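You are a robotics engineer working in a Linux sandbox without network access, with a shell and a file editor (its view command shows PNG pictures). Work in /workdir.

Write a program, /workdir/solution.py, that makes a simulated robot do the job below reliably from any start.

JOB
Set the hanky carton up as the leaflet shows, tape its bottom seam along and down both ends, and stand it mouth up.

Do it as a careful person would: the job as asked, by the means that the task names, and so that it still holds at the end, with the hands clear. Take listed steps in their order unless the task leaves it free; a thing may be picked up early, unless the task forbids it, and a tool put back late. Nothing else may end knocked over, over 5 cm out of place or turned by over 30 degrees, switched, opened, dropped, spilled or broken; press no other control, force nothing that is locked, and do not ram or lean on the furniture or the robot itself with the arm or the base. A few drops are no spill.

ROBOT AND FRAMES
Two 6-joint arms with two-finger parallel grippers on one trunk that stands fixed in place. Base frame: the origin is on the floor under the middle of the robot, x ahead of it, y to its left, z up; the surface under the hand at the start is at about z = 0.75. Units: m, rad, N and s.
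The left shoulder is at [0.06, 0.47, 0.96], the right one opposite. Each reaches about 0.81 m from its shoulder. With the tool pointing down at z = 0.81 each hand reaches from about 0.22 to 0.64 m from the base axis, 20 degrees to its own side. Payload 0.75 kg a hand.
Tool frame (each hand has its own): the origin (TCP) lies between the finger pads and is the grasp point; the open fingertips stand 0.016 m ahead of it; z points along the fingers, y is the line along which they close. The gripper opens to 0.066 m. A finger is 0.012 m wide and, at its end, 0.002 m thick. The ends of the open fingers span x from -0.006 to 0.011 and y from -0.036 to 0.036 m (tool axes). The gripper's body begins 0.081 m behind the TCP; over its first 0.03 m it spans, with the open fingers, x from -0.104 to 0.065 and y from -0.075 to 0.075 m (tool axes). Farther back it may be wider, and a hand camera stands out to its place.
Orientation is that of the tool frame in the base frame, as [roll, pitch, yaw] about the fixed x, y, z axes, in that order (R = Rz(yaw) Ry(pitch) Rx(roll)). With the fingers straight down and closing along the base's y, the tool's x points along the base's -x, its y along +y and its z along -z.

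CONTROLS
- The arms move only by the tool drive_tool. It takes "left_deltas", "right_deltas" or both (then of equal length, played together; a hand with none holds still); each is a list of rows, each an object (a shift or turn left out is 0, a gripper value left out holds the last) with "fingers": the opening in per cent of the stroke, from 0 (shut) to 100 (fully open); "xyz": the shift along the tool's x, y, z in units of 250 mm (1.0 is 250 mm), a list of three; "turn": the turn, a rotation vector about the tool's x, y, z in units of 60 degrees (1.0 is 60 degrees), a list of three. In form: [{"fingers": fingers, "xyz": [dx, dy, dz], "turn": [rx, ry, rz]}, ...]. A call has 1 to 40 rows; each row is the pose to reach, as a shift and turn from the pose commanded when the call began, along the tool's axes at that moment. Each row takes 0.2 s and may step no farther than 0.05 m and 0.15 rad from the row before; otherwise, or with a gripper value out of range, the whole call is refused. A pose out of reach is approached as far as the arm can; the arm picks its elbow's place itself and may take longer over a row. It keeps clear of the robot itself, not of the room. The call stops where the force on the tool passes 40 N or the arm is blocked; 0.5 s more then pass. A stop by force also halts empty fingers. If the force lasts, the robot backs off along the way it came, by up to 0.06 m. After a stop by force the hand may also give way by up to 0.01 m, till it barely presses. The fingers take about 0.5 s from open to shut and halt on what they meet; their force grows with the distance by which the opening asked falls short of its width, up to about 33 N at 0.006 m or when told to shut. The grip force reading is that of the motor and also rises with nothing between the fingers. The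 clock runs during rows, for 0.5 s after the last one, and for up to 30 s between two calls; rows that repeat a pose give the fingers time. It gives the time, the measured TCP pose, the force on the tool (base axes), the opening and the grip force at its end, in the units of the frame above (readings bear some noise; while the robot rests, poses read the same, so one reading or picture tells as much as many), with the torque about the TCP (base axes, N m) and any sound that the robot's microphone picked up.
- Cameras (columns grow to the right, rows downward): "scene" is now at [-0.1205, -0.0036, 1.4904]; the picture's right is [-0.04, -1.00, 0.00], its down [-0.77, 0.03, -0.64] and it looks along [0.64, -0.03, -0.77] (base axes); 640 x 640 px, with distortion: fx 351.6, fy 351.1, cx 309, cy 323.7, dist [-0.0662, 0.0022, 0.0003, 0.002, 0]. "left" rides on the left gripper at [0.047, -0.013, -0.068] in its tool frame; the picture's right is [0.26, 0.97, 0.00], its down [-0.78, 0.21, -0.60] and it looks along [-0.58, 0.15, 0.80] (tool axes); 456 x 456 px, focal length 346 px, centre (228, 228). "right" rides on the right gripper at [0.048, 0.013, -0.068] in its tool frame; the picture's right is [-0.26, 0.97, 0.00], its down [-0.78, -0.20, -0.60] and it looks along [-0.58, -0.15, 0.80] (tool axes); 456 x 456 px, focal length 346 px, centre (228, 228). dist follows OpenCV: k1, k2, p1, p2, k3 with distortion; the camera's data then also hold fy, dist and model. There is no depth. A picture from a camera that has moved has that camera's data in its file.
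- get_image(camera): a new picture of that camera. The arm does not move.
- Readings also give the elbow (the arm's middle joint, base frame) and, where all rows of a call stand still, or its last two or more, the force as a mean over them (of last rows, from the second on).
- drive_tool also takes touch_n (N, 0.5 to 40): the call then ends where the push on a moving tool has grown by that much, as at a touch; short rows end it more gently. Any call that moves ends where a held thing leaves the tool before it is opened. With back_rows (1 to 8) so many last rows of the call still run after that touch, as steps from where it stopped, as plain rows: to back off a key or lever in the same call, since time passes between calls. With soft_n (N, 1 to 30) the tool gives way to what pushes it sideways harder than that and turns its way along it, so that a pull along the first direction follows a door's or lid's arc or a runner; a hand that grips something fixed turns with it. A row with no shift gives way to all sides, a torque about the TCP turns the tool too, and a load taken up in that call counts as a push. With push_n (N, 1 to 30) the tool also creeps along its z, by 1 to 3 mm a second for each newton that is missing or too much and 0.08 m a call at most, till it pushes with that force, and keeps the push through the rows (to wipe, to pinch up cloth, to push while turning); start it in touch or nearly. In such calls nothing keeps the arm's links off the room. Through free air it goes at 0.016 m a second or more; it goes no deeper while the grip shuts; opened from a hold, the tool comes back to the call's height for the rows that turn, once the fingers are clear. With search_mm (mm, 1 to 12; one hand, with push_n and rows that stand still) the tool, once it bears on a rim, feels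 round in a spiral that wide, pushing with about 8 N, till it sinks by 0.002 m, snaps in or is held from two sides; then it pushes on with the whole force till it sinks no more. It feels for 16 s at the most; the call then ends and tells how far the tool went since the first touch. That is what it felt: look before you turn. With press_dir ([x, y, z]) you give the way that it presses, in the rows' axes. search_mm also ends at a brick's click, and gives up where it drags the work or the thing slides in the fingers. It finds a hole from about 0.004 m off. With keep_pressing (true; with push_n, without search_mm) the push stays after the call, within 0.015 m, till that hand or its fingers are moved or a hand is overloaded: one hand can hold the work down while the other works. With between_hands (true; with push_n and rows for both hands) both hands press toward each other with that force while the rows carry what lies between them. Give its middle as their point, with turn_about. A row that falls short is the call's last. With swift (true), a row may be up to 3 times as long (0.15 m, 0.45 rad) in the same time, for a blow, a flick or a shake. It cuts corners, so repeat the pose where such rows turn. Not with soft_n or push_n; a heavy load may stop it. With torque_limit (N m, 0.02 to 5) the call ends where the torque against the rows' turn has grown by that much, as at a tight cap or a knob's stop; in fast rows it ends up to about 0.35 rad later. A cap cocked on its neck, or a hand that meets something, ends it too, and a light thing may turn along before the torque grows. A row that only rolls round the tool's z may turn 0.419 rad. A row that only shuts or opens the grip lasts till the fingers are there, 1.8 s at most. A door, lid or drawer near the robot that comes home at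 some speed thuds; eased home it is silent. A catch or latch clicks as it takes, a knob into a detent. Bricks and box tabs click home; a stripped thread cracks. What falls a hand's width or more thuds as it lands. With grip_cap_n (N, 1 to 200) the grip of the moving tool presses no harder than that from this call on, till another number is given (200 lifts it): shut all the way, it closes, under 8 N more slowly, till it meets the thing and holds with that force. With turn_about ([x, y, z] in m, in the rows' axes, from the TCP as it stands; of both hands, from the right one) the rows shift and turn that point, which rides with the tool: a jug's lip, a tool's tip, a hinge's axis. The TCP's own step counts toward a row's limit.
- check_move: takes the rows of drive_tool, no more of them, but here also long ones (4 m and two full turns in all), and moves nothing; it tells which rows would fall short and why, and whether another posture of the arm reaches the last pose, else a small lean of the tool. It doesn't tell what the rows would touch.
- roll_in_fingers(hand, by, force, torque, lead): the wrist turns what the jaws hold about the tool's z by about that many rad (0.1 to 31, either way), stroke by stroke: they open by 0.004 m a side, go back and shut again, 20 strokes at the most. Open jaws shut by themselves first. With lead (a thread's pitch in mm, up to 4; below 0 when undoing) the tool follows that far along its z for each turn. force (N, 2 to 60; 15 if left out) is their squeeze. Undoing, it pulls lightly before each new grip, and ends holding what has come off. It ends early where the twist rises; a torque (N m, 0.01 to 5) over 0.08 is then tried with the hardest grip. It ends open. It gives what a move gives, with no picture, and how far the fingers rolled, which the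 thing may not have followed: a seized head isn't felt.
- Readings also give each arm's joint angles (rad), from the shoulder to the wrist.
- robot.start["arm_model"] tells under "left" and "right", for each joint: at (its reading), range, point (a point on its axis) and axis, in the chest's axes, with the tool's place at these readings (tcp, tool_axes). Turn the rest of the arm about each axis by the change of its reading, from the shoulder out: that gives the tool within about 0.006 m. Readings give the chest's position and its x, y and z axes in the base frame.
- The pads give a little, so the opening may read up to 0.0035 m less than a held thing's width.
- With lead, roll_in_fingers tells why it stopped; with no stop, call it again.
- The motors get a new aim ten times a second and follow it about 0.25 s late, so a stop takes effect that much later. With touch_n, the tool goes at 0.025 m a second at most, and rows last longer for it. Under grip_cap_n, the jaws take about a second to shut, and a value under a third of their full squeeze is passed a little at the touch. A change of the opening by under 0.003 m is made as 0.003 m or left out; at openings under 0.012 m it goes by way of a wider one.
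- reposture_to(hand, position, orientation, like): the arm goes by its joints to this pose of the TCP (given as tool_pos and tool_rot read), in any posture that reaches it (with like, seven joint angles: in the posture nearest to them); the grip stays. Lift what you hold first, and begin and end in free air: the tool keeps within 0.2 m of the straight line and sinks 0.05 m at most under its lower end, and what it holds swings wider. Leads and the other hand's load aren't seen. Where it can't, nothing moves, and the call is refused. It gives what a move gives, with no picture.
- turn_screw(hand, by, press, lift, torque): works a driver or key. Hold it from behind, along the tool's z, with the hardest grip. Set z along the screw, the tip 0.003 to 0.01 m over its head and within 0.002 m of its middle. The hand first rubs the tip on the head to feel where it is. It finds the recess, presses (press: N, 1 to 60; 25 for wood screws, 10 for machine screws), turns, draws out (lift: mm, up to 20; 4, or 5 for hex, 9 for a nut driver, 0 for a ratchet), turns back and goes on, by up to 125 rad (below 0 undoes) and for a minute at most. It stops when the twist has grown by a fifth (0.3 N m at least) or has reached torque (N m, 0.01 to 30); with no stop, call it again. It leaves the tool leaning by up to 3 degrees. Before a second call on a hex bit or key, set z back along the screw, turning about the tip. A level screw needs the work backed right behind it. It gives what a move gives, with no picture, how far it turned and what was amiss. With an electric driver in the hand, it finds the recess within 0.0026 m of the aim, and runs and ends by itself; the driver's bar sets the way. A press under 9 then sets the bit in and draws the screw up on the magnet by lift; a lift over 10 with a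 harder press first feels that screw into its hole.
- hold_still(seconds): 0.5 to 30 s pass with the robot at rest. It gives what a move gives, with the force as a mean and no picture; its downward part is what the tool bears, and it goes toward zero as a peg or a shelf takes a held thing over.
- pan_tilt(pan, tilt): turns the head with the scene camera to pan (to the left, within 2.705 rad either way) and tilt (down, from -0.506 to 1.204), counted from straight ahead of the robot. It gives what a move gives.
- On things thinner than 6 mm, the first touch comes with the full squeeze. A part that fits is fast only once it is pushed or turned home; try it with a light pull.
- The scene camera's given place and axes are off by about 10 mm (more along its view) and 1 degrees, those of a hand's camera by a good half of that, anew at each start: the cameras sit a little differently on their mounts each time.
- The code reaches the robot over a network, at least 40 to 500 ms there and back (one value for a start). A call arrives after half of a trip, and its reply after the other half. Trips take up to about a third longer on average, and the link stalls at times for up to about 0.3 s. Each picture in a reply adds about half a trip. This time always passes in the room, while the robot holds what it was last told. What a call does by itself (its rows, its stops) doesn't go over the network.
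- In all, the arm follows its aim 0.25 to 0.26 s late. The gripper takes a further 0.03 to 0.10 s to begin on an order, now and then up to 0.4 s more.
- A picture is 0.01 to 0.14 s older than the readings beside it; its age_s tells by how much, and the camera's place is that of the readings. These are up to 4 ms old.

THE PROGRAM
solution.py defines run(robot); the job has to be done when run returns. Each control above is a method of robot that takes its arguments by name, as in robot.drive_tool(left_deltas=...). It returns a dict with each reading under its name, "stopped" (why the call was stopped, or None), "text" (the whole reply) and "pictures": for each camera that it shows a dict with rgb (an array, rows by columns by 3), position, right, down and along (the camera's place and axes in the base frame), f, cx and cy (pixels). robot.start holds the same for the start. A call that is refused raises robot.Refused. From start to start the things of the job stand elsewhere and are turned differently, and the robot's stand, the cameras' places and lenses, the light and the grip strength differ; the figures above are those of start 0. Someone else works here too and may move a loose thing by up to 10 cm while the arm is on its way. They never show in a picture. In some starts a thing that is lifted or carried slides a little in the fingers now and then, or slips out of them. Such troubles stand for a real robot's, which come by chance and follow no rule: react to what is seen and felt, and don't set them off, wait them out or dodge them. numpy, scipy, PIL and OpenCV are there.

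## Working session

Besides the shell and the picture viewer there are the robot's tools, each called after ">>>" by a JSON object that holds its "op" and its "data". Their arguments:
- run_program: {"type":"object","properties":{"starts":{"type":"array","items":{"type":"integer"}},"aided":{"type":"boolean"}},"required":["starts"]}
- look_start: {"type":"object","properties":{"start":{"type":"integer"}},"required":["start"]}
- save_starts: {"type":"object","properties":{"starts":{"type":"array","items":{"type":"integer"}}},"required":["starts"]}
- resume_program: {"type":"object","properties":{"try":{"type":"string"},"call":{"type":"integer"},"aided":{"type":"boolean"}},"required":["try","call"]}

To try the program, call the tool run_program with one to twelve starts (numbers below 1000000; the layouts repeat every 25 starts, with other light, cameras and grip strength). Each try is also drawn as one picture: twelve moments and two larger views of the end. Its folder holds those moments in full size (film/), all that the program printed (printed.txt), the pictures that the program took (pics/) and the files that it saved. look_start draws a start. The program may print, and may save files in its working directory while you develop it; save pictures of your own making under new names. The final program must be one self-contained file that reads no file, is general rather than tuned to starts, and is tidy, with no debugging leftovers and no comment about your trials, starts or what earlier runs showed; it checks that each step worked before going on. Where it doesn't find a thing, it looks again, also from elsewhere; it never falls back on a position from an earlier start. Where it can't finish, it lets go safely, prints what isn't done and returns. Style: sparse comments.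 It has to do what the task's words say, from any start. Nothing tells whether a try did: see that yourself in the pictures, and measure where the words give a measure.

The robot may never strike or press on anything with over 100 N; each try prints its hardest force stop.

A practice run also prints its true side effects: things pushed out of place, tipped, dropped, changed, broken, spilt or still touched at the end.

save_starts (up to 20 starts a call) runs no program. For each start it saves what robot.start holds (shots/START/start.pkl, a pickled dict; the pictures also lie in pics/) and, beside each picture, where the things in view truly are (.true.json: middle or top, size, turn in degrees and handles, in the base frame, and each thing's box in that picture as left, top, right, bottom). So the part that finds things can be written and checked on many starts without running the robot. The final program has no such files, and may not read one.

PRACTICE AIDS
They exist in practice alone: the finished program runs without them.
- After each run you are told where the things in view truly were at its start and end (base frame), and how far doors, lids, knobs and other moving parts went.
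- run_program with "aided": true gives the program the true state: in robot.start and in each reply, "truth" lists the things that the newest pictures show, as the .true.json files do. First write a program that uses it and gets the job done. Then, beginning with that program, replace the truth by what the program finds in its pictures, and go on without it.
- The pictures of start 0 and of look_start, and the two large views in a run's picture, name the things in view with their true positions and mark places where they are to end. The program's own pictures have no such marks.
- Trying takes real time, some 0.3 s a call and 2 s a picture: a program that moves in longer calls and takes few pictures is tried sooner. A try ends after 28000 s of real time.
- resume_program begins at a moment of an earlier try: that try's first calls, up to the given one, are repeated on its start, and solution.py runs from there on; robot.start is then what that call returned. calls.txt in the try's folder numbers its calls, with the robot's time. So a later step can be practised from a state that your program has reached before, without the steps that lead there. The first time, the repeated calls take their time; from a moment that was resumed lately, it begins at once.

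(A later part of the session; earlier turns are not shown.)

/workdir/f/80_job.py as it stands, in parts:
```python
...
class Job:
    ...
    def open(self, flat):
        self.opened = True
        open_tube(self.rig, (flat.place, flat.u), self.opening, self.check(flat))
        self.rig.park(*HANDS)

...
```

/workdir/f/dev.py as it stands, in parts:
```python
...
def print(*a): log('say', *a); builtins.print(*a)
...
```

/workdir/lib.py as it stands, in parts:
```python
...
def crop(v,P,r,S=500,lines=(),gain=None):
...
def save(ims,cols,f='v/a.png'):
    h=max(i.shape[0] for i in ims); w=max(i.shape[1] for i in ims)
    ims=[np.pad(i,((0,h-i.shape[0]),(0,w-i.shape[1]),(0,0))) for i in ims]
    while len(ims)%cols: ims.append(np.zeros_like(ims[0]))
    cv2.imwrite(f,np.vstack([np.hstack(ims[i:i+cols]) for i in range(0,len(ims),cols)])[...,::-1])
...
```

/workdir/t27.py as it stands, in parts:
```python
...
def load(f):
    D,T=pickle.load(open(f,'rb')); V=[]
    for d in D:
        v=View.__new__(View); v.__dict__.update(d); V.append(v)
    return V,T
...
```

```bash
cd /workdir && cat f/55_fold.py f/70_flip.py; cat m/f2.py; cat build.py
```

```text
# ---------------------------------------------------------------- standing it up and folding

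def on_flap(centre, u, back=0):
    v = np.cross(Z, u)
    R = frame(v * np.cos(rad(38)) - u * np.sin(rad(38)), u)
    return centre - (HIGH / 2 + FLAP - 0.022) * v + 0.03 * u + (SHORT / 2 + 0.0015 + back / 4) * Z - back * R[:, 2], R


def stand_up(rig, centre, u, place, along, check):
    """Pinches the lying tube's upper bottom flap and stands the tube on its top flaps."""
    (p, grasp), before, v = on_flap(centre, u), on_flap(centre, u, 0.06), np.cross(Z, u)
    if not reachable({'right': before}, 0.004, 0):
        raise Trouble('the lying carton is out of reach')
    rig.swing({'right': before}, 0.05, {'right': [before[0] + 0.06 * u - 0.02 * v + 0.1 * Z]}, -1)
    check()
    rig.move({'right': (p, grasp)}, step=0.02, passes=1)
    rig.grip('right', 0)
    rig.move({'right': (p + 0.05 * Z, grasp)})
    turn = np.array([along, -Z, np.cross(Z, along)]).T @ np.array([u, v, Z])
    end = place + (HIGH / 2 + FLAP) * Z + turn @ (p - centre) + 0.004 * np.cross(Z, along)
    R = rot(along * rad(-4)) @ turn @ grasp
    try:
        rig.swing({'right': (end + 0.04 * Z, R)}, via={'right': [p + 0.13 * Z, (p + end) / 2 + 0.11 * Z]})
    except OutOfReach:
        rig.swing({'right': (p + 0.05 * Z, grasp)}, via={'right': [p + 0.13 * Z]}, bend=-1)
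        rig.move({'right': (p, grasp)}, step=0.01)
        raise
    rig.move({'right': (end + 0.015 * Z, R)})
    rig.move({'right': (end, R)}, step=0.008)


def on_short(hand, place, u, angle, r):
    """The point of a short flap that is bent by angle, r from its crease."""
    out = SIDE[hand] * u
    return place + out * (LONG / 2 + 0.003 - r * np.sin(rad(angle))) + Z * (FLAP + HIGH - 0.003 + r * np.cos(rad(angle)))


def fold_short(rig, hand, place, u, width, asides):
    """Bends a short flap in with the farther fingertip, which keeps the given distances from the flap's middle."""
    out, v, other = SIDE[hand] * u, np.cross(Z, u), HANDS[hand == 'left']

    def pose(angle, lean, yaw, r, aside):
        R = frame(v * np.sin(rad(yaw)) - out * np.cos(rad(yaw)) - Z * np.tan(rad(lean)), -Z)
        return tool(on_short(hand, place, u, angle, r) + aside * v, R, (0.004, -SIDE[hand] * width / 2, TIP))

    start = pose(-40, 30, 24, 0.066, asides[0])
    rig.swing({hand: start}, width, {hand: [start[0] + 0.02 * out + 0.08 * Z]})
    rig.move({hand: pose(-9, 30, 24, 0.055, asides[0])}, passes=1)
    rig.move({hand: pose(-3, 30, 24, 0.055, asides[1])}, step=0.008)
    for (angle, *rest, force), aside in zip(((10, 30, 24, 0.055, 3), (28, 32, 24, 0.054, 4), (50, 36, 22, 0.052, 4),
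                                             (80, 44, 16, 0.048, 3), (108, 50, 6, 0.042, 0)), asides[2:]):
        normal = -out * np.cos(rad(angle)) - Z * np.sin(rad(angle))
        rig.move({hand: pose(angle, *rest, aside), other: rig.aim[other]}, step=0.01,
                 push={hand: force * normal, other: force * out * np.cos(rad(angle))})
    rig.move({hand: [pose(70, 50, 6, 0.05, aside), pose(15, 50, 6, 0.1, aside)]}, step=0.025)


def fold_first(rig, place, u):
    """The nearer finger runs outside the front flap and keeps the tube from shearing."""
    fold_short(rig, 'left', place, u, 0.058, (-0.036, -0.017, -0.014, -0.014, -0.015, -0.018, -0.022))


def fold_second(rig, place, u):
    """Pushes close to the wall that the other hand holds, where the push shears the tube least."""
    fold_short(rig, 'right', place, u, 0, (0.053, 0.053, 0.053, 0.051, 0.043, 0.03, 0.018))


def crease_shorts(rig, place, u, check):
    """Bends both short flaps far in and holds them there, so that they spring back no farther than level."""
    v = np.cross(Z, u)

    def poses(angle, r, lean=0):
        return {h: tool(on_short(h, place, u, angle, r) + 0.01 * v, frame(-Z - SIDE[h] * u * np.tan(rad(lean)), -v)) for h in HANDS}

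    rig.swing(poses(10, 0.085, 25), 0)
    check()
    rig.move(poses(35, 0.058, 15), passes=1)
    for k in ((70, 0.05, 5), (105, 0.04), (130, 0.034)):
        rig.move(poses(*k), step=0.012)
    for k, force in (((145, 0.03), 2), ((152, 0.029), 5)):
        rig.move(poses(*k), step=0.006, push={h: SIDE[h] * force * u for h in HANDS})
    rig.wait(2.5)
    rig.move(poses(125, 0.032), step=0.01)
    rig.move({h: [poses(70, 0.045, 7)[h], poses(25, 0.09, 20)[h]] for h in HANDS}, step=0.02)


def pinch(rig, hand, p, R, check):
    rig.swing({hand: (p + 0.015 * Z - 0.045 * R[:, 2], R)}, 0.05)
    check()
    rig.move({hand: (p, R)}, step=0.02, passes=1)
    rig.grip(hand, 0)


def hold_short(rig, hand, place, u, check):
    v = np.cross(Z, u)
    pinch(rig, hand, on_short(hand, place, u, 0, 0.05) - 0.01 * v, frame(0.25 * v - Z, -v), check)


def hold_back(rig, hand, place, u, check):
    R = rot(u * rad(-4)) @ frame(-Z * np.cos(rad(43)) - SIDE[hand] * u * np.sin(rad(43)), SIDE[hand] * u)
    pinch(rig, hand, place + SIDE[hand] * 0.04 * u + (SHORT / 2 + 0.005) * np.cross(Z, u) + (2 * FLAP + HIGH - 0.022) * Z, R, check)


def let_go(rig, hand, u):
    rig.grip(hand, 0.03)
    rig.relax(hand)
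    rig.move({hand: [rig.by(hand, 0.01 * Z - 0.045 * rig.aim[hand][1][:, 2]), rig.by(hand, 0.07 * Z + SIDE[hand] * 0.1 * u)]})


def carry(rig, hand, old, new):
    """Slides the pinched carton from one stand to another; a stand is its middle and its long axis."""
    p, R = rig.aim[hand]
    turn = rot(Z * wrap(azimuth(new[1]) - azimuth(old[1])))
    end = (new[0] + turn @ (p - old[0]), turn @ R)
    rig.move({hand: [(p + 0.008 * Z, R), (end[0] + 0.008 * Z, end[1]), end]}, step=0.015, passes=1)


def fold_long(rig, place, u, flaps, check):
    """Pushes each long flap down square to its face. The back one waits until the right hand pins the carton by the front one."""
    v = np.cross(Z, u)
    ahead = {'left': unit(u - 0.4 * v), 'right': unit(v - u)}
    crease = {h: place - SIDE[h] * v * (SHORT / 2 + 0.011) + Z * (FLAP + HIGH + 0.002) for h in HANDS}
    start = {'left': max(flaps[2], 0), 'right': max(flaps[0], 0)}

    def ray(h, angle):
        return Z * np.cos(rad(angle)) + SIDE[h] * v * np.sin(rad(angle))

    def pose(h, angle, r, lead=0, back=0):
        tip = crease[h] + r * ray(h, angle) + lead * ray(h, angle + 90) - back * ahead[h]
        return tool(tip, frame(ahead[h] * np.cos(rad(50)) - Z * np.sin(rad(50)), -Z))

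    def bent(h):
        p, R = rig.pose(h)
        d = p + TIP * R[:, 2] - crease[h]
        return np.degrees(np.arctan2(SIDE[h] * v @ d, d[2]))

    rig.swing({h: pose(h, -18, 0.11, back=0.03) for h in HANDS}, 0.012)
    check()
    rig.move({h: pose(h, a - 25, 0.058) for h, a in start.items()}, passes=1)
    touch = 3 if max(start.values()) < 20 else 1
    rig.move({h: pose(h, a, 0.056) for h, a in start.items()}, step=0.01, push={h: touch * ray(h, a + 90) for h, a in start.items()})
    angles, force = {h: bent(h) for h in HANDS}, {h: 4 for h in HANDS}
    while max(force.values()) < 13:
        poses = {h: pose(h, min(a, 76) + 4, 0.055 - 0.00008 * a, 0.011) for h, a in angles.items()}
        push, waits = {h: force[h] * ray(h, a + 90) for h, a in angles.items()}, bool(25 < angles['right'] < 76)
        if waits:
            poses['left'], push['left'] = pose('left', start['left'] + 5 * touch, 0.055), -push['right'] * [1, 1, 0]
        elif angles['right'] >= 76 > angles['left']:
            push['right'] = -push['left'] * [1, 1, 0] - 10 * Z
        rig.move(poses, step=0.008, push=push)
        if min(angles.values()) >= 76:
            break
        for h in HANDS[waits:]:
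            force[h] += 2 * (angles[h] < 76 and bent(h) < angles[h] + 5)
        angles = {h: bent(h) for h in HANDS}
    rig.move({h: [pose(h, a - 45, 0.05), pose(h, a - 70, 0.09, back=0.04)] for h, a in angles.items()}, step=0.02)
    if min(angles.values()) < 76:
        raise Trouble('a long flap does not go down')


# ---------------------------------------------------------------- turning it over

CORNER_HEIGHT = FLAP + 0.042


def at_corners(middle, axis, height, spin=0, gap=0):
    """The open fingers of both hands astride two opposite upright edges."""
    tilt, poses = rad(27) * np.cos(spin), {}
    for h in HANDS:
        R = rot(axis * spin) @ frame(-SIDE[h] * axis * np.cos(tilt) - Z * np.sin(tilt), -Z)
        poses[h] = tool(middle + height * Z + SIDE[h] * (0.1035 + gap) * axis, R)
    return poses


def diagonal(u):
    return rot(-Z * rad(26)) @ u


def beside_corners(rig, place, u):
    poses = at_corners(place, diagonal(u), CORNER_HEIGHT, 0, 0.06)
    if not reachable(poses, 0.004, 0):
        raise Trouble("the carton's corners are out of reach")
    rig.swing(poses, OPEN, {h: [poses[h][0] + 0.14 * Z] for h in HANDS}, -1)


def lift_box(rig, old, new, over):
    """Takes the carton between both hands to a new stand of its diagonal; on the way it may be rolled over about it."""
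    def bring(middle, axis, height, spin=0, force=6, **options):
        rig.move(at_corners(middle, axis, height, spin), push={h: -SIDE[h] * force * axis for h in HANDS}, **options)

    spin, low = (np.pi, LID - TABLE - CORNER_HEIGHT) if over else (0, CORNER_HEIGHT)
    rig.move(at_corners(*old, CORNER_HEIGHT, 0, 0.012), step=0.015, passes=1)
    for force in (3, 6):
        bring(*old, CORNER_HEIGHT, 0, force, step=0.004)
    bring(*old, CORNER_HEIGHT + 0.02, step=0.005)
    for stand, height in zip(stands(old, new, 2), (0.15, 0.17) if over else (0.132, 0.132)):
        bring(*stand, height, step=0.012)
    for angle in np.linspace(0, spin, 1 + 6 * over)[1:]:
        bring(*new, 0.17, angle)
    bring(*new, low + 0.015, spin, step=0.015)
    bring(*new, low - 0.004, spin, step=0.004)
    bring(*new, low - 0.004, spin, 0)
    for up, gap, step in ((0.012, 0.025, 0.01), (0.06, 0.05, 0.02), (0.17, 0.08, 0.04)):
        rig.move(at_corners(*new, low + up, spin, gap), step=step)
    rig.park(*HANDS)
def watched(rig):
    mv=rig.move
    def w(*a,**k):
        mv(*a,**k)
        if k.get('push'): rig.look('scene'); log('say',{h:rig.push[h].round(1).tolist() for h in HANDS},angles())
    rig.move=w
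def main(robot):
    j=resumed(robot); box=j.eyes.carton(CREASED); watched(j.rig)
    fold_long(j.rig,box.place,box.u,box.flaps,lambda:0)
    j.eyes.carton(FOLDED)
import sys,glob,pickle,py_compile
# build.py main.py [try call]
src=''.join(open(f).read() for f in sorted(glob.glob('f/[0-8]*.py')))
res=None
if len(sys.argv)>2:
    res=(int(sys.argv[3]),pickle.load(open(glob.glob(f'runs/{sys.argv[2]}*')[0]+'/snap.pkl','rb'))[int(sys.argv[3])])
open('solution.py','w').write(src+f'\nRESUME={res!r}\n'+open('f/dev.py').read()+'\n'+open(sys.argv[1]).read()); py_compile.compile('solution.py',doraise=True)
```

```bash
cd /workdir && cat f/dev.py | head -130; sed -n 235,252p runs/100_start1008/calls.txt | cut -c1-200; cat runs/100_start1008/printed.txt | head -20
```

```text
import pickle, builtins, sys
DRY = '/tmp/dry' in __import__('os').getcwd()
np.set_printoptions(precision=3, suppress=True, linewidth=200)
_log = open('log.txt', 'w'); TRUTH = {}; SNAP = {}; VIEWS = []; RIG = [None]; JOB = []; QUIET = [False]; NOTE = {}
def log(*a): builtins.print(*a, file=_log, flush=True)
def mm(v): return '[' + ' '.join(f'{x*1000:.0f}' for x in v) + ']'
class Spy:
    def __init__(s, robot, n): s.r = robot; s.n = n; s.start = robot.start; s.Refused = robot.Refused; s.note(robot.start)
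    def note(s, r):
        for t in r.get('truth', None) or []: TRUTH[t['name']] = t
    def __getattr__(s, name):
        def call(**k):
            g = RIG[0]
            if JOB: NOTE['job'] = {k: v for k, v in JOB[0].__dict__.items() if k not in ('rig', 'eyes', 'carton')}
            if g: NOTE['_q'] = {h: g.told_joints(h) for h in HANDS}; NOTE['_sag'] = g.sag; SNAP[s.n] = pickle.dumps((g.error, g.sent, g.aim, g.trim, NOTE, TRUTH, g.push, g.drag, g.load))
            s.n += 1; r = getattr(s.r, name)(**k); s.note(r)
            extra = [l for l in r['text'].split('\n') if not l.startswith(('time_s', 'left_', 'right_', 'chest', 'head')) and 'joints allow' not in l and 'stops so far' not in l]
            if name != 'get_image' and ([e for e in extra if e.replace(', rip', '') != 'heard: rip'] or r['stopped']): log('  !!', s.n, name, ' | '.join(e[:60 if 'touch_n' in k else 260] for e in extra))
            return r
        return call
def angles():
    d = {n.replace('hanky carton ', '').replace('bottom', 'B').replace('top', 'T').replace(' flap', '').replace(' ', ''): t['now'] for n, t in TRUTH.items() if 'hanky' in n and 'now' in t}
    t = TRUTH.get('hanky carton')
    if not t: return ''
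    return f"W={d.get('leftwall',0):.0f} " + ' '.join(f'{k[0]+k[-1]}={d[k]:.0f}' for k in sorted(d, key=lambda k: k[-1] + k[0]) if abs(d[k]) > 2 and 'wall' not in k) + f" {mm(t['centre'])} {t['yaw']:.0f}/{t['tilt']}"
def state(g, hands, tag):
    if not QUIET[0]: log(g.robot.n, f"{g.reply['time_s']:.0f}s", tag, *[f"{h[0]}{mm(g.pose(h)[0])} e{mm(g.pose(h)[0]-g.aim[h][0])} F{mm(g.force(h)/1000)}" + (f" p{norm(g.push[h]):.1f} w{g.width(h)*1000:.1f} T{norm(g.reply[h+'_wrist_torque']):.2f} {','.join(g.heard)}" if g.load[h][0] else f' w{g.width(h)*1000:.0f}' if tag != 'm' else '') for h in hands], angles().split('[')[0][:5]+'['+angles().split('[')[-1] if g.load['right'][0] else angles())
def _wrap(name, hands, tag):
    f = getattr(Rig, name)
    def w(g, *a, **k):
        r = f(g, *a, **k); state(g, hands(a), tag); return r
    setattr(Rig, name, w)
_cal = Rig.calibrate
def cal(g): QUIET[0] = True; _cal(g); QUIET[0] = False
Rig.calibrate = cal
_wrap('lower', lambda a: a[:1], 'low'); _wrap('move', lambda a: a[0], 'm'); _wrap('swing', lambda a: a[0], 'sw'); _wrap('grip', lambda a: a[:1], 'g'); _wrap('wait', lambda a: [], 'wait')
REC = []
_send = Rig.send
def send(g, rows, grip, options):
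    for h in rows:
        w = min(off_trunk(*displaced(h, ps, g.told_joints(h), g.error[h][6:])) for ps in rows[h])
        if w < 0: log('  !! deck', g.robot.n + 1, h, round(w, 3))
    r = _send(g, rows, grip, options); REC.append((g.robot.n, {k: v for k, v in g.reply.items() if k not in ('pictures', 'truth', 'text')}, dict(g.sent), list(rows))); return r
Rig.send = send
_look = Rig.look
def look(g, cam):
    v = _look(g, cam); VIEWS.append((g.robot.n, dict(v.__dict__), dict(TRUTH), {h: (g.pose(h), g.width(h)) for h in HANDS})); return v
Rig.look = look
_init = Rig.__init__
def init(g, robot):
    _init(g, Spy(robot, RESUME[0] if RESUME else 0)); RIG[0] = g
    if RESUME:
        g.error, g.sent, g.aim, tr, n, t, *pu = pickle.loads(RESUME[1]); g.trim = tr if pu else g.trim; g.push = pu[0] if pu else g.push; g.drag = pu[1] if len(pu) > 1 else g.drag; g.load = {h: (l if l[0] else EMPTY) for h, l in pu[2].items()}; NOTE.update(n); g.sag = n.get('_sag', g.sag); TRUTH.update({**t, **TRUTH})
Rig.__init__ = init
def true_box():
    t = TRUTH['hanky carton']; u = heading(rad(t['yaw']))
    return (np.array(t['centre']) + TRUTH['hanky carton back wall']['centre']) / 2, u, np.cross(Z, u)
def true_gun():
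    t = TRUTH['blue tape gun']; G = rot(Z * rad(t['yaw'])) @ (np.diag([1, -1, -1]) if t['tilt'] > 90 else np.eye(3))
    return np.array(t['centre']) + G @ [0.035, 0.0095, 0], G
def standing():
    t = TRUTH['hanky carton back wall']; u = heading(rad(TRUTH['hanky carton']['yaw'])); c = np.array(t['centre']) - 0.0715 * np.cross(Z, u); c[2] = TABLE; return c, u
def gunlog(g):
    p,R=g.pose('right'); G=R@CARRIED.T; O=p-G@HANDLE; t=TRUTH['blue tape gun']
    log('   gun: centre off',mm((np.array(t['centre'])-(O+G@[-0.035,-0.0095,0]))@G),'handle off',mm((np.array(t['handles'][0])-(O+G@[-0.1287,-0.0258,0]))@G),t['tilt'],[n for n in TRUTH if 'tape' in n or 'strip' in n][2:])
def true_carton():
    t = TRUTH['hanky carton back wall']; v = -unit(t['axis']); u = unit(np.subtract(t['pivot'], t['centre'])); u = unit(u - v * (u @ v)); n = np.cross(u, v)
    W = rad(180 - t['now']); return np.array(t['centre']) - 0.0715 * (np.cos(W) * u + np.sin(W) * n), u, v, np.degrees(W)
def _eye(name, f):
    g = getattr(Eyes, name)
    def w(e, *a):
        t = __import__('time').process_time()
        try: r = g(e, *a)
        except Trouble as x: log(e.rig.robot.n, 'see', name, 'FAILED', angles()); NOTE.setdefault('tags', {})[e.rig.robot.n] = 'failed ' + name; raise
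        NOTE.setdefault('tags', {})[e.rig.robot.n] = name; log(e.rig.robot.n, f"{e.rig.reply['time_s']:.0f}s see", f(e, r), f"({__import__('time').process_time()-t:.0f}s)"); return r
    setattr(Eyes, name, w)
def _carton(e, r):
    out = f'{r.rest} {mm(r.place[:2])} {np.degrees(azimuth(r.u)):.0f} W{r.shear:.0f} {r.flaps} q{r.seen:.2f}/{r.merit:.0f}'
    if 'hanky carton back wall' in TRUTH:
        c, u, v, W = true_carton(); out += f' d{mm((r.place-c)[:2])} {np.degrees(wrap(azimuth(r.u)-azimuth(u))):.0f} ' + angles().split('[')[0]
    return out
_eye('carton', _carton); _eye('table_edge', lambda e, r: f'edge {r:.3f}')
_eye('gun', lambda e, r: f'gun {mm(r[0][:2])} {np.degrees(azimuth(r[1][:,0])):.0f}{" FLIPPED"*int(r[1][2,2]<0)}' + (f' d{mm((r[0]-true_gun()[0])[:2])} {TRUTH["blue tape gun"]["yaw"]}/{TRUTH["blue tape gun"]["tilt"]}' if 'blue tape gun' in TRUTH else ''))
_eye('held_gun', lambda e, r: f'held {mm((r[0]+r[1]@HANDLE)@HELD[1])} {np.degrees(rvec(HELD[1].T@r[1])).round(1)}')
_eye('tail_is_long', lambda e, r: f'tail {r}'); _eye('seam_is_taped', lambda e, r: f'seam {r}')
_tc = tape_contrast
def tape_contrast(v, a, b, c, n):
    r = _tc(v, a, b, c, n); log('say contrast', (r if n > 2 else _tc(v, a, b, c, 4)).round(2)); return r
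def print(*a): log('say', *a); builtins.print(*a)
_ns = Job.next_step
def ns(j, c):
    JOB[:] = [j]; r = _ns(j, c); log('say step', r[0].__name__); return r
Job.next_step = ns
_fe = fit_errors
def fit_errors(views):
    r = _fe(views); log('say agree', dict(r[1])); return r
real_run = run
def resumed(robot):
    j = Job.__new__(Job); j.rig = Rig(robot); j.rig.head = GAZES[0]; j.eyes = Eyes(j.rig); j.__dict__.update(NOTE['job']); JOB[:] = [j]; return j
def _staged(name):
    f = globals()[name]
    def w(*a, **k):
        log('--', name); 
        return f(*a, **k)
    globals()[name] = w
for _n in 'open_tube drag_flat stand_up crease_shorts fold_short hold_back carry fold_long hold_lid take_gun lay_gun right_gun tip_over pull_gun tape hold_side lift_box withdraw'.split(): _staged(_n)
if DRY:
    _pose = Rig.pose; Rig.pose = lambda g, h: g.aim[h] if h in g.aim and g.push[h].any() else _pose(g, h)
def run(robot):
    try: main(robot)
    except (SystemError, Trouble) as e: log('ENDED', repr(e))
    finally:
        g = RIG[0]; NOTE['_q'] = {h: g.told_joints(h) for h in HANDS}; NOTE['_sag'] = g.sag; SNAP[g.robot.n] = pickle.dumps((g.error, g.sent, g.aim, g.trim, NOTE, TRUTH, g.push, g.drag, g.load))
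        pickle.dump(SNAP, open('snap.pkl', 'wb')); pickle.dump(VIEWS, open('views.pkl', 'wb')); pickle.dump(REC, open('rec.pkl', 'wb'))

from scipy.optimize import least_squares
def true_held(g):
    g.look('scene'); t=TRUTH['blue tape gun']; p,R=g.pose('right'); G0=R@CARRIED.T; O0=p-G0@HANDLE
    def f(x):
        G=G0@rot(x[3:]); O=O0+G0@x[:3]
        return np.r_[(O+G@[-0.035,-0.0095,0]-t['centre'])/0.0005,(O+G@[-0.1287,-0.0258,0]-t['handles'][0])/0.0005,(np.degrees(np.arccos(G[2,2]))-t['tilt'])/0.4,np.degrees(wrap(azimuth(G[:,0])-rad(t['yaw'])))*norm(G[:2,0])**2/0.5,x[3:]/0.1]
    x=least_squares(f,np.zeros(6)+1e-3).x; O,G=O0+G0@x[:3],G0@rot(x[3:])
    log('   held: shift',mm(x[:3]+np.cross(x[3:],HANDLE)),'rot',np.degrees(x[3:]).round(1))
    return O,G
def rollerlog(g,place,u):
    O,G=true_held(g); c,u=standing(); B=np.c_[-u,np.cross(Z,u),Z]
    log('   roller',mm((O+G@ROLLER-np.r_[c[:2],LID])@B),'axis',np.degrees(G[:,2]@B)[[0,2]].round(1),'lean',round(np.degrees(np.arctan2(G[:,0]@u,-G[2,0]))),g.heard)
235 448.8 s drive_tool
236 450.4 s drive_tool
237 451.9 s drive_tool
238 455.2 s drive_tool
239 456.4 s drive_tool
240 457.1 s drive_tool
241 458.7 s drive_tool
242 460.8 s drive_tool
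243 462.6 s drive_tool
244 463.7 s drive_tool
245 465.0 s drive_tool
246 466.4 s drive_tool
247 468.6 s drive_tool
248 469.5 s drive_tool
249 471.1 s drive_tool
250 474.9 s drive_tool
251 475.8 s reposture_to
252 476.5 s reposture_to
Looking again, since the tape gun left the carton.
The carton is set up, taped and stands mouth up.
```

```bash
cd /workdir && cat f/30_eyes.py; cat probe.py; ls *.pkl; sed -n 180,192p runs/100_start1006/calls.txt | cut -c1-160
```

```text
FLAT, TUBE = ('lying', 2, (0, 0, 0, 0)), ('lying', 86, (0, 0, 0, 0))
STANDING, ONE_IN, TWO_IN, CREASED, FOLDED, CLOSED = (('bottom up', 88, flaps) for flaps in (
    (0, 0, 0, 0), (0, 0, 0, 54), (0, 54, 0, 54), (0, 90, 0, 90), (45, 90, 45, 90), (90, 90, 90, 90)))
UPRIGHT = ('mouth up', 89, (90, 90, 90, 90))
SHAPES = (FLAT, TUBE, STANDING, ONE_IN, TWO_IN, CREASED, FOLDED, CLOSED, UPRIGHT)
NEAR = grid((0.33, 0.56), (-0.2, 0.15), 0.008), rad(np.arange(-130, -14, 5))
WIDE = grid((0.26, 0.68), (-0.42, 0.34), 0.01)


class Eyes:
    """Finds things with the head's camera."""

    def __init__(self, rig):
        self.rig = rig

    def sights(self, layers=tones, least=0.03, hands=()):
        """Looks from one direction after the other; a few pictures are averaged against the grain."""
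        for camera, gaze in [('scene', gaze) for gaze in GAZES] + [(h, GAZES[0]) for h in hands]:
            self.rig.gaze(*gaze)
            views = [self.rig.look(camera) for _ in range(3)]
            hidden = arm_mask(views[0], {h: self.rig.joints(h) for h in HANDS})
            yield Sight(views[0], hidden, layers(np.mean([view.rgb for view in views], 0)), least)

    def table_edge(self):
        """The farthest line that runs across nearly all of the near side."""
        xs = np.arange(0.17, 0.37, 0.002)
        line = strokes_along([np.array([[0, -0.45, TABLE], [0, 0.35, TABLE]])], 0.01)[:80].reshape(10, 8, 2, 3)
        for sight in self.sights():
            found = [sight.match(line @ rot(Z * a) + xs[:, None, None, None, None] * X) for a in rad(np.arange(-3, 3.1, 0.5))]
            found = np.sort(found)[..., :7].mean(2).max(0)
            edges = xs[(found == maximum_filter(found, 7)) & (found > 7)]
            if len(edges):
                return edges[-1]
        raise Trouble("the table's edge is not to be seen")

    def carton(self, *shapes):
        """The carton in the best fitting of the given shapes."""
        for sight in self.sights():
            for wide in (False, True)[shapes[0] == FLAT:]:
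                fits = [fit_carton(sight, shape, *((WIDE, rad(np.arange(-160, 200 if shape[0] == 'lying' else 20, 5))) if wide else NEAR))
                        for shape in shapes]
                best = max(fits, key=lambda fit: fit.merit)
                if best.seen > (0.22 if wide else 0.26) and best.merit > 55:
                    return best
        raise Trouble('the carton is not to be seen as it should be')

    def gun(self):
        """The lying gun's origin and axes; the parked hand can look behind the carton."""
        best, rough = (0.38, None), None
        for sight in self.sights(blueness, 0.1, ['right']):
            if best[1] and sight.view.name in HANDS:
                break
            seen, _, pose = max((fit_lying_gun(sight, *lie) for lie in LIES), key=lambda fit: fit[1])
            if seen > 0.45:
                return pose
            best, rough = max(best, (seen, pose), key=lambda fit: fit[0]), propped_gun(sight.view) or rough
        if not (best[1] or rough):
            raise Trouble('the tape gun is not to be seen')
        return best[1] or rough

    def held_gun(self):
        """The gun's origin and axes in the tool frame."""
        p, R = self.rig.pose('right')
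        for sight in self.sights():
            seen, (origin, G) = fit_held_gun(sight, p + R @ HELD[0], R @ HELD[1])
            if seen > 0.22 and norm(origin + G @ HANDLE - p) < 0.015:
                return (origin - p) @ R, R.T @ G
        raise Trouble('the tape gun sits badly in the hand')

    def again(self, old):
        return self.carton((old.rest, old.shear, tuple(old.flaps)))

    def confirm_carton(self, old):
        new = self.again(old)
        if norm(new.place - old.place) > 0.013 or norm(new.u - old.u) > 0.1:
            raise Trouble('the carton has moved')

    def confirm_gun(self, origin, G):
        new = self.gun()
        if norm(new[0] - origin) > 0.008 or np.abs(new[1] - G).max() > 0.08:
            raise Trouble('the tape gun has moved')

    def tail_is_long(self, camera, place, out):
        first, second = tape_contrast(self.rig.look(camera), np.r_[place[:2], LID] + 0.108 * out, -Z, np.cross(Z, out), 2)
        return first > 0.07 and second > 0.4 * first

    def seam_is_taped(self, place, u):
        return np.sum(tape_contrast(self.rig.look('scene'), np.r_[place[:2], LID] - 0.1 * u, u, np.cross(Z, u), 10) > 0.05) >= 8
def run(robot):
    r=robot.start
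    print('\n'.join(l[:230] for l in r['text'].split('\n') if not l.startswith(('chest','head')) and 'elbow' not in l and 'torque' not in l))
ba.pkl
bad1005.pkl
cal1003.pkl
cal1005.pkl
cal1006.pkl
180 365.8 s drive_tool
181 367.7 s drive_tool
182 371.2 s drive_tool
183 372.1 s reposture_to
184 373.0 s reposture_to
185 373.2 s get_image
186 373.5 s get_image
187 373.8 s get_image
188 387.5 s drive_tool
189 390.1 s drive_tool
190 390.3 s get_image
191 390.6 s get_image
192 390.8 s get_image
```

```bash
cd /workdir && cp probe.py solution.py
```

```text
(no output)
```

>>> {"op": "resume_program", "data": {"try": "100_start1008", "call": 245}}

```text
start 1008: the program ran to its end; ended at 465 s after 0 calls; force stops 1, the hardest at 40 N; side effects: hanky carton back bottom is still touched; tape gun is still touched; picture: runs/106_start1008/film.png
truly, at the start (base frame, m): hanky carton middle [0.441, 0.06, 0.751], turned -113.0 degrees; hanky carton back wall middle [0.385, -0.069, 0.76], turned to 178.0 degrees (shut 90.0, open 0.0); hanky carton back bottom flap middle [0.302, -0.033, 0.76], turned to 0.0 degrees (shut 90.0, open 0.0); hanky carton left bottom flap middle [0.375, 0.127, 0.757], turned to 0.0 degrees (shut 90.0, open 0.0); hanky carton front bottom flap middle [0.358, 0.096, 0.751], turned to 0.0 degrees (shut 90.0, open 0.0); hanky carton back top flap middle [0.468, -0.104, 0.76], turned to 0.0 degrees (shut 90.0, open 0.0); hanky carton left wall middle [0.455, 0.092, 0.757], turned to 2.0 degrees (shut 90.0, open 0.0); hanky carton front top flap middle [0.524, 0.024, 0.751], turned to 0.0 degrees (shut 90.0, open 0.0); hanky carton left top flap middle [0.534, 0.058, 0.757], turned to 0.0 degrees (shut 90.0, open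 0.0); marker pen middle [0.555, 0.375, 0.759], turned 7.0 degrees; new tape roll middle [0.555, 0.465, 0.774], turned -90.0 degrees; blue tape gun middle [0.462, -0.362, 0.779], turned 7.0 degrees
truly, at the end (base frame, m): hanky carton middle [0.342, -0.159, 0.875], turned -41.0 degrees; hanky carton back bottom flap middle [0.414, -0.079, 0.93], turned to 90.4 degrees (shut 90.0, open 0.0); hanky carton left bottom flap middle [0.336, -0.059, 0.926], turned to 91.0 degrees (shut 90.0, open 0.0); blue tape gun middle [0.188, 0.055, 0.927], turned -43.0 degrees; hanky carton back wall middle [0.438, -0.052, 0.875], turned to 90.7 degrees (shut 90.0, open 0.0); hanky carton front bottom flap middle [0.365, -0.132, 0.93], turned to 90.4 degrees (shut 90.0, open 0.0); hanky carton left wall middle [0.31, -0.035, 0.875], turned to 89.3 degrees (shut 90.0, open 0.0); hanky carton left top flap middle [0.31, -0.035, 0.788], turned to 0.0 degrees (shut 90.0, open 0.0); hanky carton front top flap middle [0.342, -0.158, 0.785], turned to 0.7 degrees (shut 90.0, open 0.0); carton leaflet middle [0.773, 0.103, 0.883], turned -102.0 degrees
truly, parts that move: hanky carton back wall turns from 90 (shut) to 0 (open) degrees: 178 at the start, 45 to 178 on the way, 90.7 at the end; hanky carton back bottom flap turns from 90 (shut) to 0 (open) degrees: 0 at the start, -3.7 to 90.4 on the way, 90.4 at the end; hanky carton left bottom flap turns from 90 (shut) to 0 (open) degrees: 0 at the start, 0 to 158.3 on the way, 91 at the end; hanky carton front bottom flap turns from 90 (shut) to 0 (open) degrees: 0 at the start, -1.7 to 90.4 on the way, 90.4 at the end; hanky carton back top flap turns from 90 (shut) to 0 (open) degrees: 0 at the start, -4.5 to 1.9 on the way, 1.1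 at the end; hanky carton left wall turns from 90 (shut) to 0 (open) degrees: 2 at the start, 2 to 135 on the way, 89.3 at the end; hanky carton front top flap turns from 90 (shut) to 0 (open) degrees: 0 at the start, -0.6 to 10.1 on the way, 0.7 at the end; hanky carton left top flap turns from 90 (shut) to 0 (open) degrees: 0 at the start, 0 to 0 on the way, 0 at the end
time_s: 465.0
left_tool_pos: [0.387, -0.0533, 0.9457]
left_tool_rot: [-3.103, 0.96, 1.345]
left_force: [0.1, 0.1, 2.0]
left_width: 0.0
left_gripper_force: 23.4
left_joint angles: [0.778, 0.684, 0.0, 1.206, 1.04, 0.977, -1.536]
right_tool_pos: [0.1595, 0.0867, 0.918]
right_tool_rot: [-1.742, 0.059, -1.672]
right_force: [-0.5, -5.8, -2.8]
right_width: 0.0218
right_gripper_force: 30.1
right_joint angles: [1.738, 1.115, 0.0, 0.747, -1.328, 1.765, 0.396]
right joints allow a turn about the tool's z of: [2.618, -3.316]
stops so far: 1, the hardest at 40 N
stopped in row 4 (right hand): the force on the tool passed its limit at 40 N (the readings are from after the stop); the commanded pose is now the measured one
```

>>> {"op": "resume_program", "data": {"try": "100_start1008", "call": 244}}

```text
start 1008: the program ran to its end; ended at 464 s after 0 calls; force stops 0; side effects: hanky carton back bottom is still touched; tape gun is still touched; picture: runs/107_start1008/film.png
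truly, at the start (base frame, m): hanky carton middle [0.441, 0.06, 0.751], turned -113.0 degrees; hanky carton back wall middle [0.385, -0.069, 0.76], turned to 178.0 degrees (shut 90.0, open 0.0); hanky carton back bottom flap middle [0.302, -0.033, 0.76], turned to 0.0 degrees (shut 90.0, open 0.0); hanky carton left bottom flap middle [0.375, 0.127, 0.757], turned to 0.0 degrees (shut 90.0, open 0.0); hanky carton front bottom flap middle [0.358, 0.096, 0.751], turned to 0.0 degrees (shut 90.0, open 0.0); hanky carton back top flap middle [0.468, -0.104, 0.76], turned to 0.0 degrees (shut 90.0, open 0.0); hanky carton left wall middle [0.455, 0.092, 0.757], turned to 2.0 degrees (shut 90.0, open 0.0); hanky carton front top flap middle [0.524, 0.024, 0.751], turned to 0.0 degrees (shut 90.0, open 0.0); hanky carton left top flap middle [0.534, 0.058, 0.757], turned to 0.0 degrees (shut 90.0, open 0.0); marker pen middle [0.555, 0.375, 0.759], turned 7.0 degrees; new tape roll middle [0.555, 0.465, 0.774], turned -90.0 degrees; blue tape gun middle [0.462, -0.362, 0.779], turned 7.0 degrees
truly, at the end (base frame, m): hanky carton middle [0.338, -0.155, 0.875], turned -43.0 degrees; hanky carton back bottom flap middle [0.411, -0.077, 0.93], turned to 90.4 degrees (shut 90.0, open 0.0); hanky carton left bottom flap middle [0.334, -0.055, 0.926], turned to 91.0 degrees (shut 90.0, open 0.0); blue tape gun middle [0.205, 0.065, 0.977], turned -44.0 degrees; hanky carton back wall middle [0.435, -0.05, 0.875], turned to 90.7 degrees (shut 90.0, open 0.0); hanky carton front bottom flap middle [0.362, -0.129, 0.93], turned to 90.4 degrees (shut 90.0, open 0.0); hanky carton left wall middle [0.308, -0.03, 0.875], turned to 89.3 degrees (shut 90.0, open 0.0); hanky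 carton left top flap middle [0.308, -0.03, 0.788], turned to 0.0 degrees (shut 90.0, open 0.0); hanky carton front top flap middle [0.338, -0.155, 0.785], turned to 0.7 degrees (shut 90.0, open 0.0); carton leaflet middle [0.773, 0.103, 0.883], turned -102.0 degrees
truly, parts that move: hanky carton back wall turns from 90 (shut) to 0 (open) degrees: 178 at the start, 45 to 178 on the way, 90.7 at the end; hanky carton back bottom flap turns from 90 (shut) to 0 (open) degrees: 0 at the start, -3.7 to 90.4 on the way, 90.4 at the end; hanky carton left bottom flap turns from 90 (shut) to 0 (open) degrees: 0 at the start, 0 to 158.3 on the way, 91 at the end; hanky carton front bottom flap turns from 90 (shut) to 0 (open) degrees: 0 at the start, -1.7 to 90.4 on the way, 90.4 at the end; hanky carton back top flap turns from 90 (shut) to 0 (open) degrees: 0 at the start, -4.5 to 1.9 on the way, 1.1 at the end; hanky carton left wall turns from 90 (shut) to 0 (open) degrees: 2 at the start, 2 to 135 on the way, 89.3 at the end; hanky carton front top flap turns from 90 (shut) to 0 (open) degrees: 0 at the start, -0.6 to 10.1 on the way, 0.7 at the end; hanky carton left top flap turns from 90 (shut) to 0 (open) degrees: 0 at the start, 0 to 0 on the way, 0 at the end
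time_s: 463.7
left_tool_pos: [0.3868, -0.0532, 0.9454]
left_tool_rot: [-3.105, 0.958, 1.344]
left_force: [2.5, -2.4, 14.0]
left_width: 0.0
left_gripper_force: 23.4
left_joint angles: [0.778, 0.684, 0.0, 1.206, 1.038, 0.979, -1.536]
right_tool_pos: [0.1783, 0.0986, 0.9715]
right_tool_rot: [-1.77, 0.136, -1.704]
right_force: [-6.8, 25.4, -9.0]
right_width: 0.0218
right_gripper_force: 30.1
right_joint angles: [1.7, 1.114, 0.0, 0.552, -1.347, 1.782, 0.279]
right joints allow a turn about the tool's z of: [2.793, -3.316]
heard: rip
```

View /workdir/runs/106_start1008/film.png

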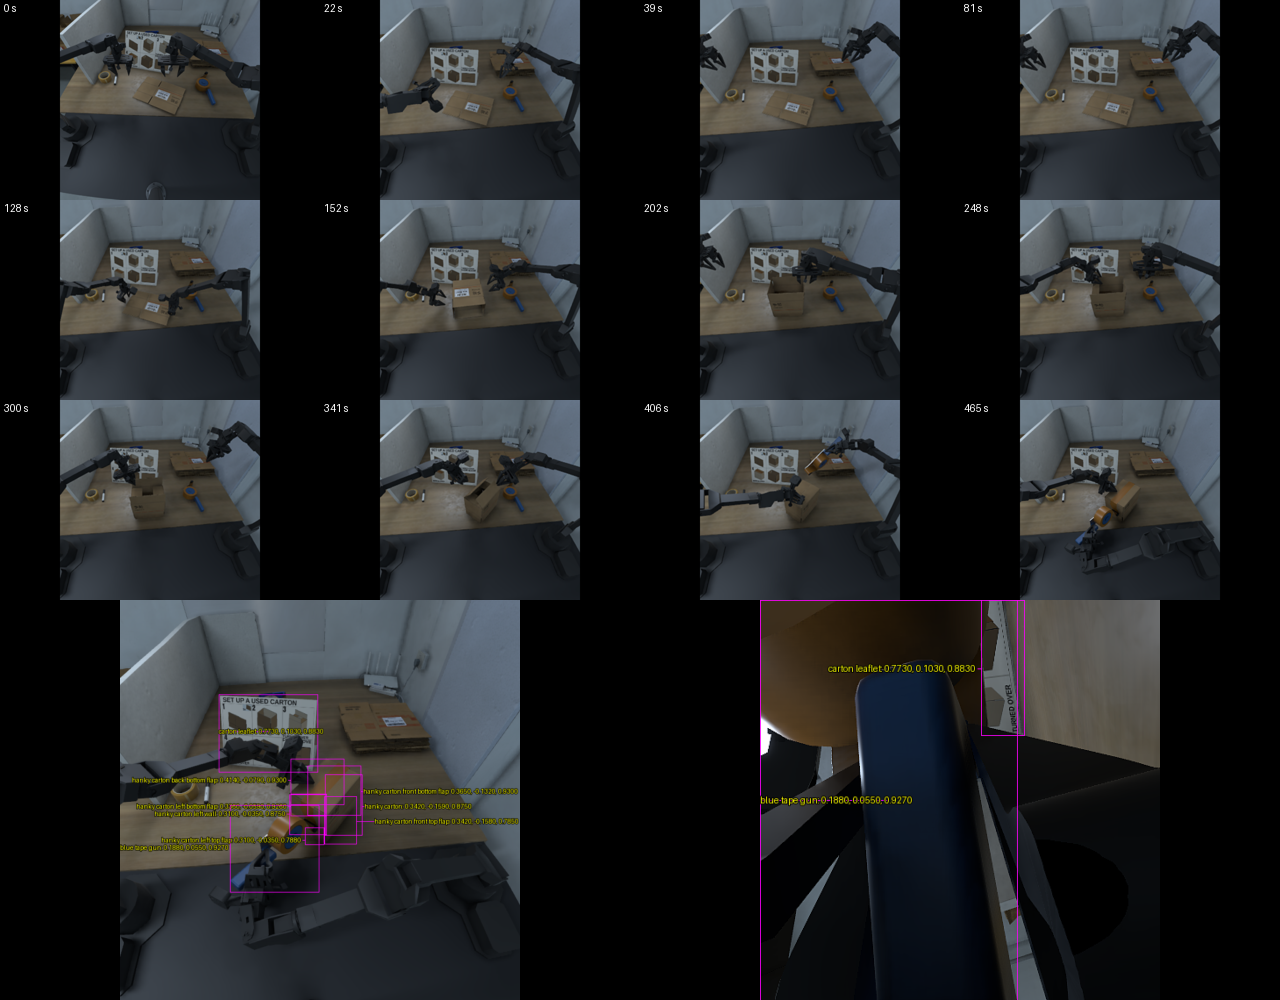

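```bash
cd /workdir && cat > t30.py <<'E'
import glob,pickle,numpy as np
np.set_printoptions(precision=2,suppress=True,linewidth=200)
for d in sorted(glob.glob('runs/0[89]*'))[-45:]:
    try: R=pickle.load(open(d+'/rec.pkl','rb'))
    except Exception: continue
    R=[r for r in R if r[1]['right_joint angles'][0]>1.5 and 0.015<r[1]['right_width']<0.03]
    if not R: continue
    r=max(R,key=lambda r:r[1]['right_joint angles'][1])
    print(d[5:],r[0],np.array(r[1]['right_joint angles']),np.array(r[1]['right_force']),np.array(r[1]['right_tool_pos']))
E
python3 t30.py | tail -32; python3 - <<'E'
import pickle,glob
s=pickle.load(open(glob.glob('/workdir/shots/*/start.pkl')[0],'rb'))
for j in s['arm_model']['right']['joints'] if 'joints' in s['arm_model']['right'] else s['arm_model']['right']: print(j)
E
```

```text
080_start102 261 [ 1.66  0.96  0.    0.57 -1.23  1.73  0.34] [ 0.5  0.9 -3.7] [0.2  0.1  1.03]
080_start106 233 [ 1.69  0.85  0.    0.78 -1.23  1.65  0.44] [ 0.5  0.5 -3.8] [0.18 0.09 1.03]
080_start107 284 [ 1.69  0.76  0.    0.94 -1.22  1.54  0.48] [ 0.3  0.6 -2.3] [0.18 0.09 1.03]
080_start110 239 [ 1.7   0.83  0.    0.95 -1.23  1.58  0.56] [-4.6  3.1 -1. ] [0.18 0.09 0.99]
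080_start114 252 [ 1.59  0.89  0.    0.67 -1.17  1.67  0.37] [ 0.  -1.2 -2. ] [0.23 0.08 1.03]
080_start115 289 [ 1.69  0.67  0.    1.33 -1.4   1.29  0.85] [-3.7  3.1 -2. ] [0.18 0.09 0.98]
080_start117 416 [ 1.64  0.73  0.    1.21 -1.41  1.43  0.65] [-3.   3.3 -2.4] [0.22 0.08 1.  ]
080_start118 268 [ 1.59  0.78  0.    1.05 -1.18  1.63  0.67] [-3.4  4.2 -2.2] [0.23 0.05 0.98]
080_start119 239 [ 1.66  0.73  0.    1.24 -1.4   1.44  0.71] [-3.2  2.8 -2.2] [0.21 0.08 0.99]
081_start106 244 [ 1.69  0.84  0.    0.8  -1.22  1.64  0.45] [ 0.5 -4.  -3.7] [0.18 0.09 1.03]
082_start106 256 [ 1.71  1.01  0.    0.76 -1.36  1.68  0.43] [-3.2  4.  -2.7] [0.18 0.1  0.97]
083_start106 260 [ 1.68  0.93  0.    0.87 -1.28  1.63  0.52] [-1.4 -4.2 -4.7] [0.19 0.09 0.97]
086_start106 268 [ 1.71  1.    0.    0.8  -1.32  1.67  0.48] [-3.3  3.6 -1.6] [0.18 0.1  0.96]
092_start120 262 [ 1.7   0.75  0.    1.36 -1.54  1.38  0.9 ] [-5.6  3.2 -2.1] [0.19 0.09 0.96]
092_start121 278 [ 1.71  1.02  0.    0.75 -1.32  1.75  0.52] [-4.   4.4 -2.8] [0.17 0.09 0.96]
092_start122 309 [ 1.7   1.06  0.    0.68 -1.35  1.69  0.36] [-3.1  3.4 -3. ] [0.18 0.11 0.97]
092_start123 271 [ 1.69  0.81  0.    1.27 -1.49  1.4   0.74] [-3.1  3.2 -1.6] [0.19 0.09 0.95]
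092_start124 261 [ 1.72  0.83  0.    1.22 -1.6   1.41  0.69] [-4.5  4.  -2.2] [0.17 0.11 0.97]
092_start127 258 [ 1.69  0.76  0.    1.36 -1.57  1.35  0.81] [-3.9  3.7 -3.1] [0.19 0.09 0.95]
092_start130 253 [ 1.65  0.81  0.    1.27 -1.61  1.36  0.72] [-3.6  4.5 -1.9] [0.21 0.1  0.97]
092_start132 284 [ 1.71  0.97  0.    0.72 -1.31  1.66  0.35] [ 0.2 -3.4 -3.3] [0.17 0.11 1.  ]
092_start140 288 [ 1.7   0.94  0.    0.96 -1.32  1.57  0.61] [-4.1  0.4 -1.3] [0.18 0.1  0.95]
092_start142 275 [ 1.67  0.95  0.    0.91 -1.4   1.67  0.47] [-3.8  3.7 -2. ] [0.2  0.09 0.97]
at
range
point
axis
slides
tcp
tool_axes
```

```bash
cd /workdir && ls runs/106_start1008/film runs/107_start1008/film
```

```text
runs/106_start1008/film:
00_0s.png
01_22s.png
02_39s.png
03_81s.png
04_128s.png
05_152s.png
06_202s.png
07_248s.png
08_300s.png
09_341s.png
10_406s.png
11_465s.png

runs/107_start1008/film:
00_0s.png
01_22s.png
02_39s.png
03_81s.png
04_128s.png
05_152s.png
06_202s.png
07_248s.png
08_300s.png
09_341s.png
10_406s.png
11_464s.png
```

```bash
cd /workdir && python3 - <<'E'
import pickle,glob,numpy as np
s=pickle.load(open(glob.glob('/workdir/shots/*/start.pkl')[0],'rb'))
m=s['arm_model']['right']
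print(np.round(m['range'],3).tolist())
from PIL import Image
a=Image.open('runs/107_start1008/film/11_464s.png'); b=Image.open('runs/106_start1008/film/11_465s.png'); print(a.size)
w,h=a.size
im=Image.new('RGB',(2*w,h//2+60)); im.paste(a.crop((0,h//2-60,w,h)),(0,0)); im.paste(b.crop((0,h//2-60,w,h)),(w,0)); im.save('v/a.png')
E
```

```text
[[-3.054, 3.054], [-1.815, 1.222], [0.0, 0.0], [0.035, 3.107], [-3.054, 3.054], [-1.833, 2.199], [-3.054, 3.054]]
(640, 400)
```

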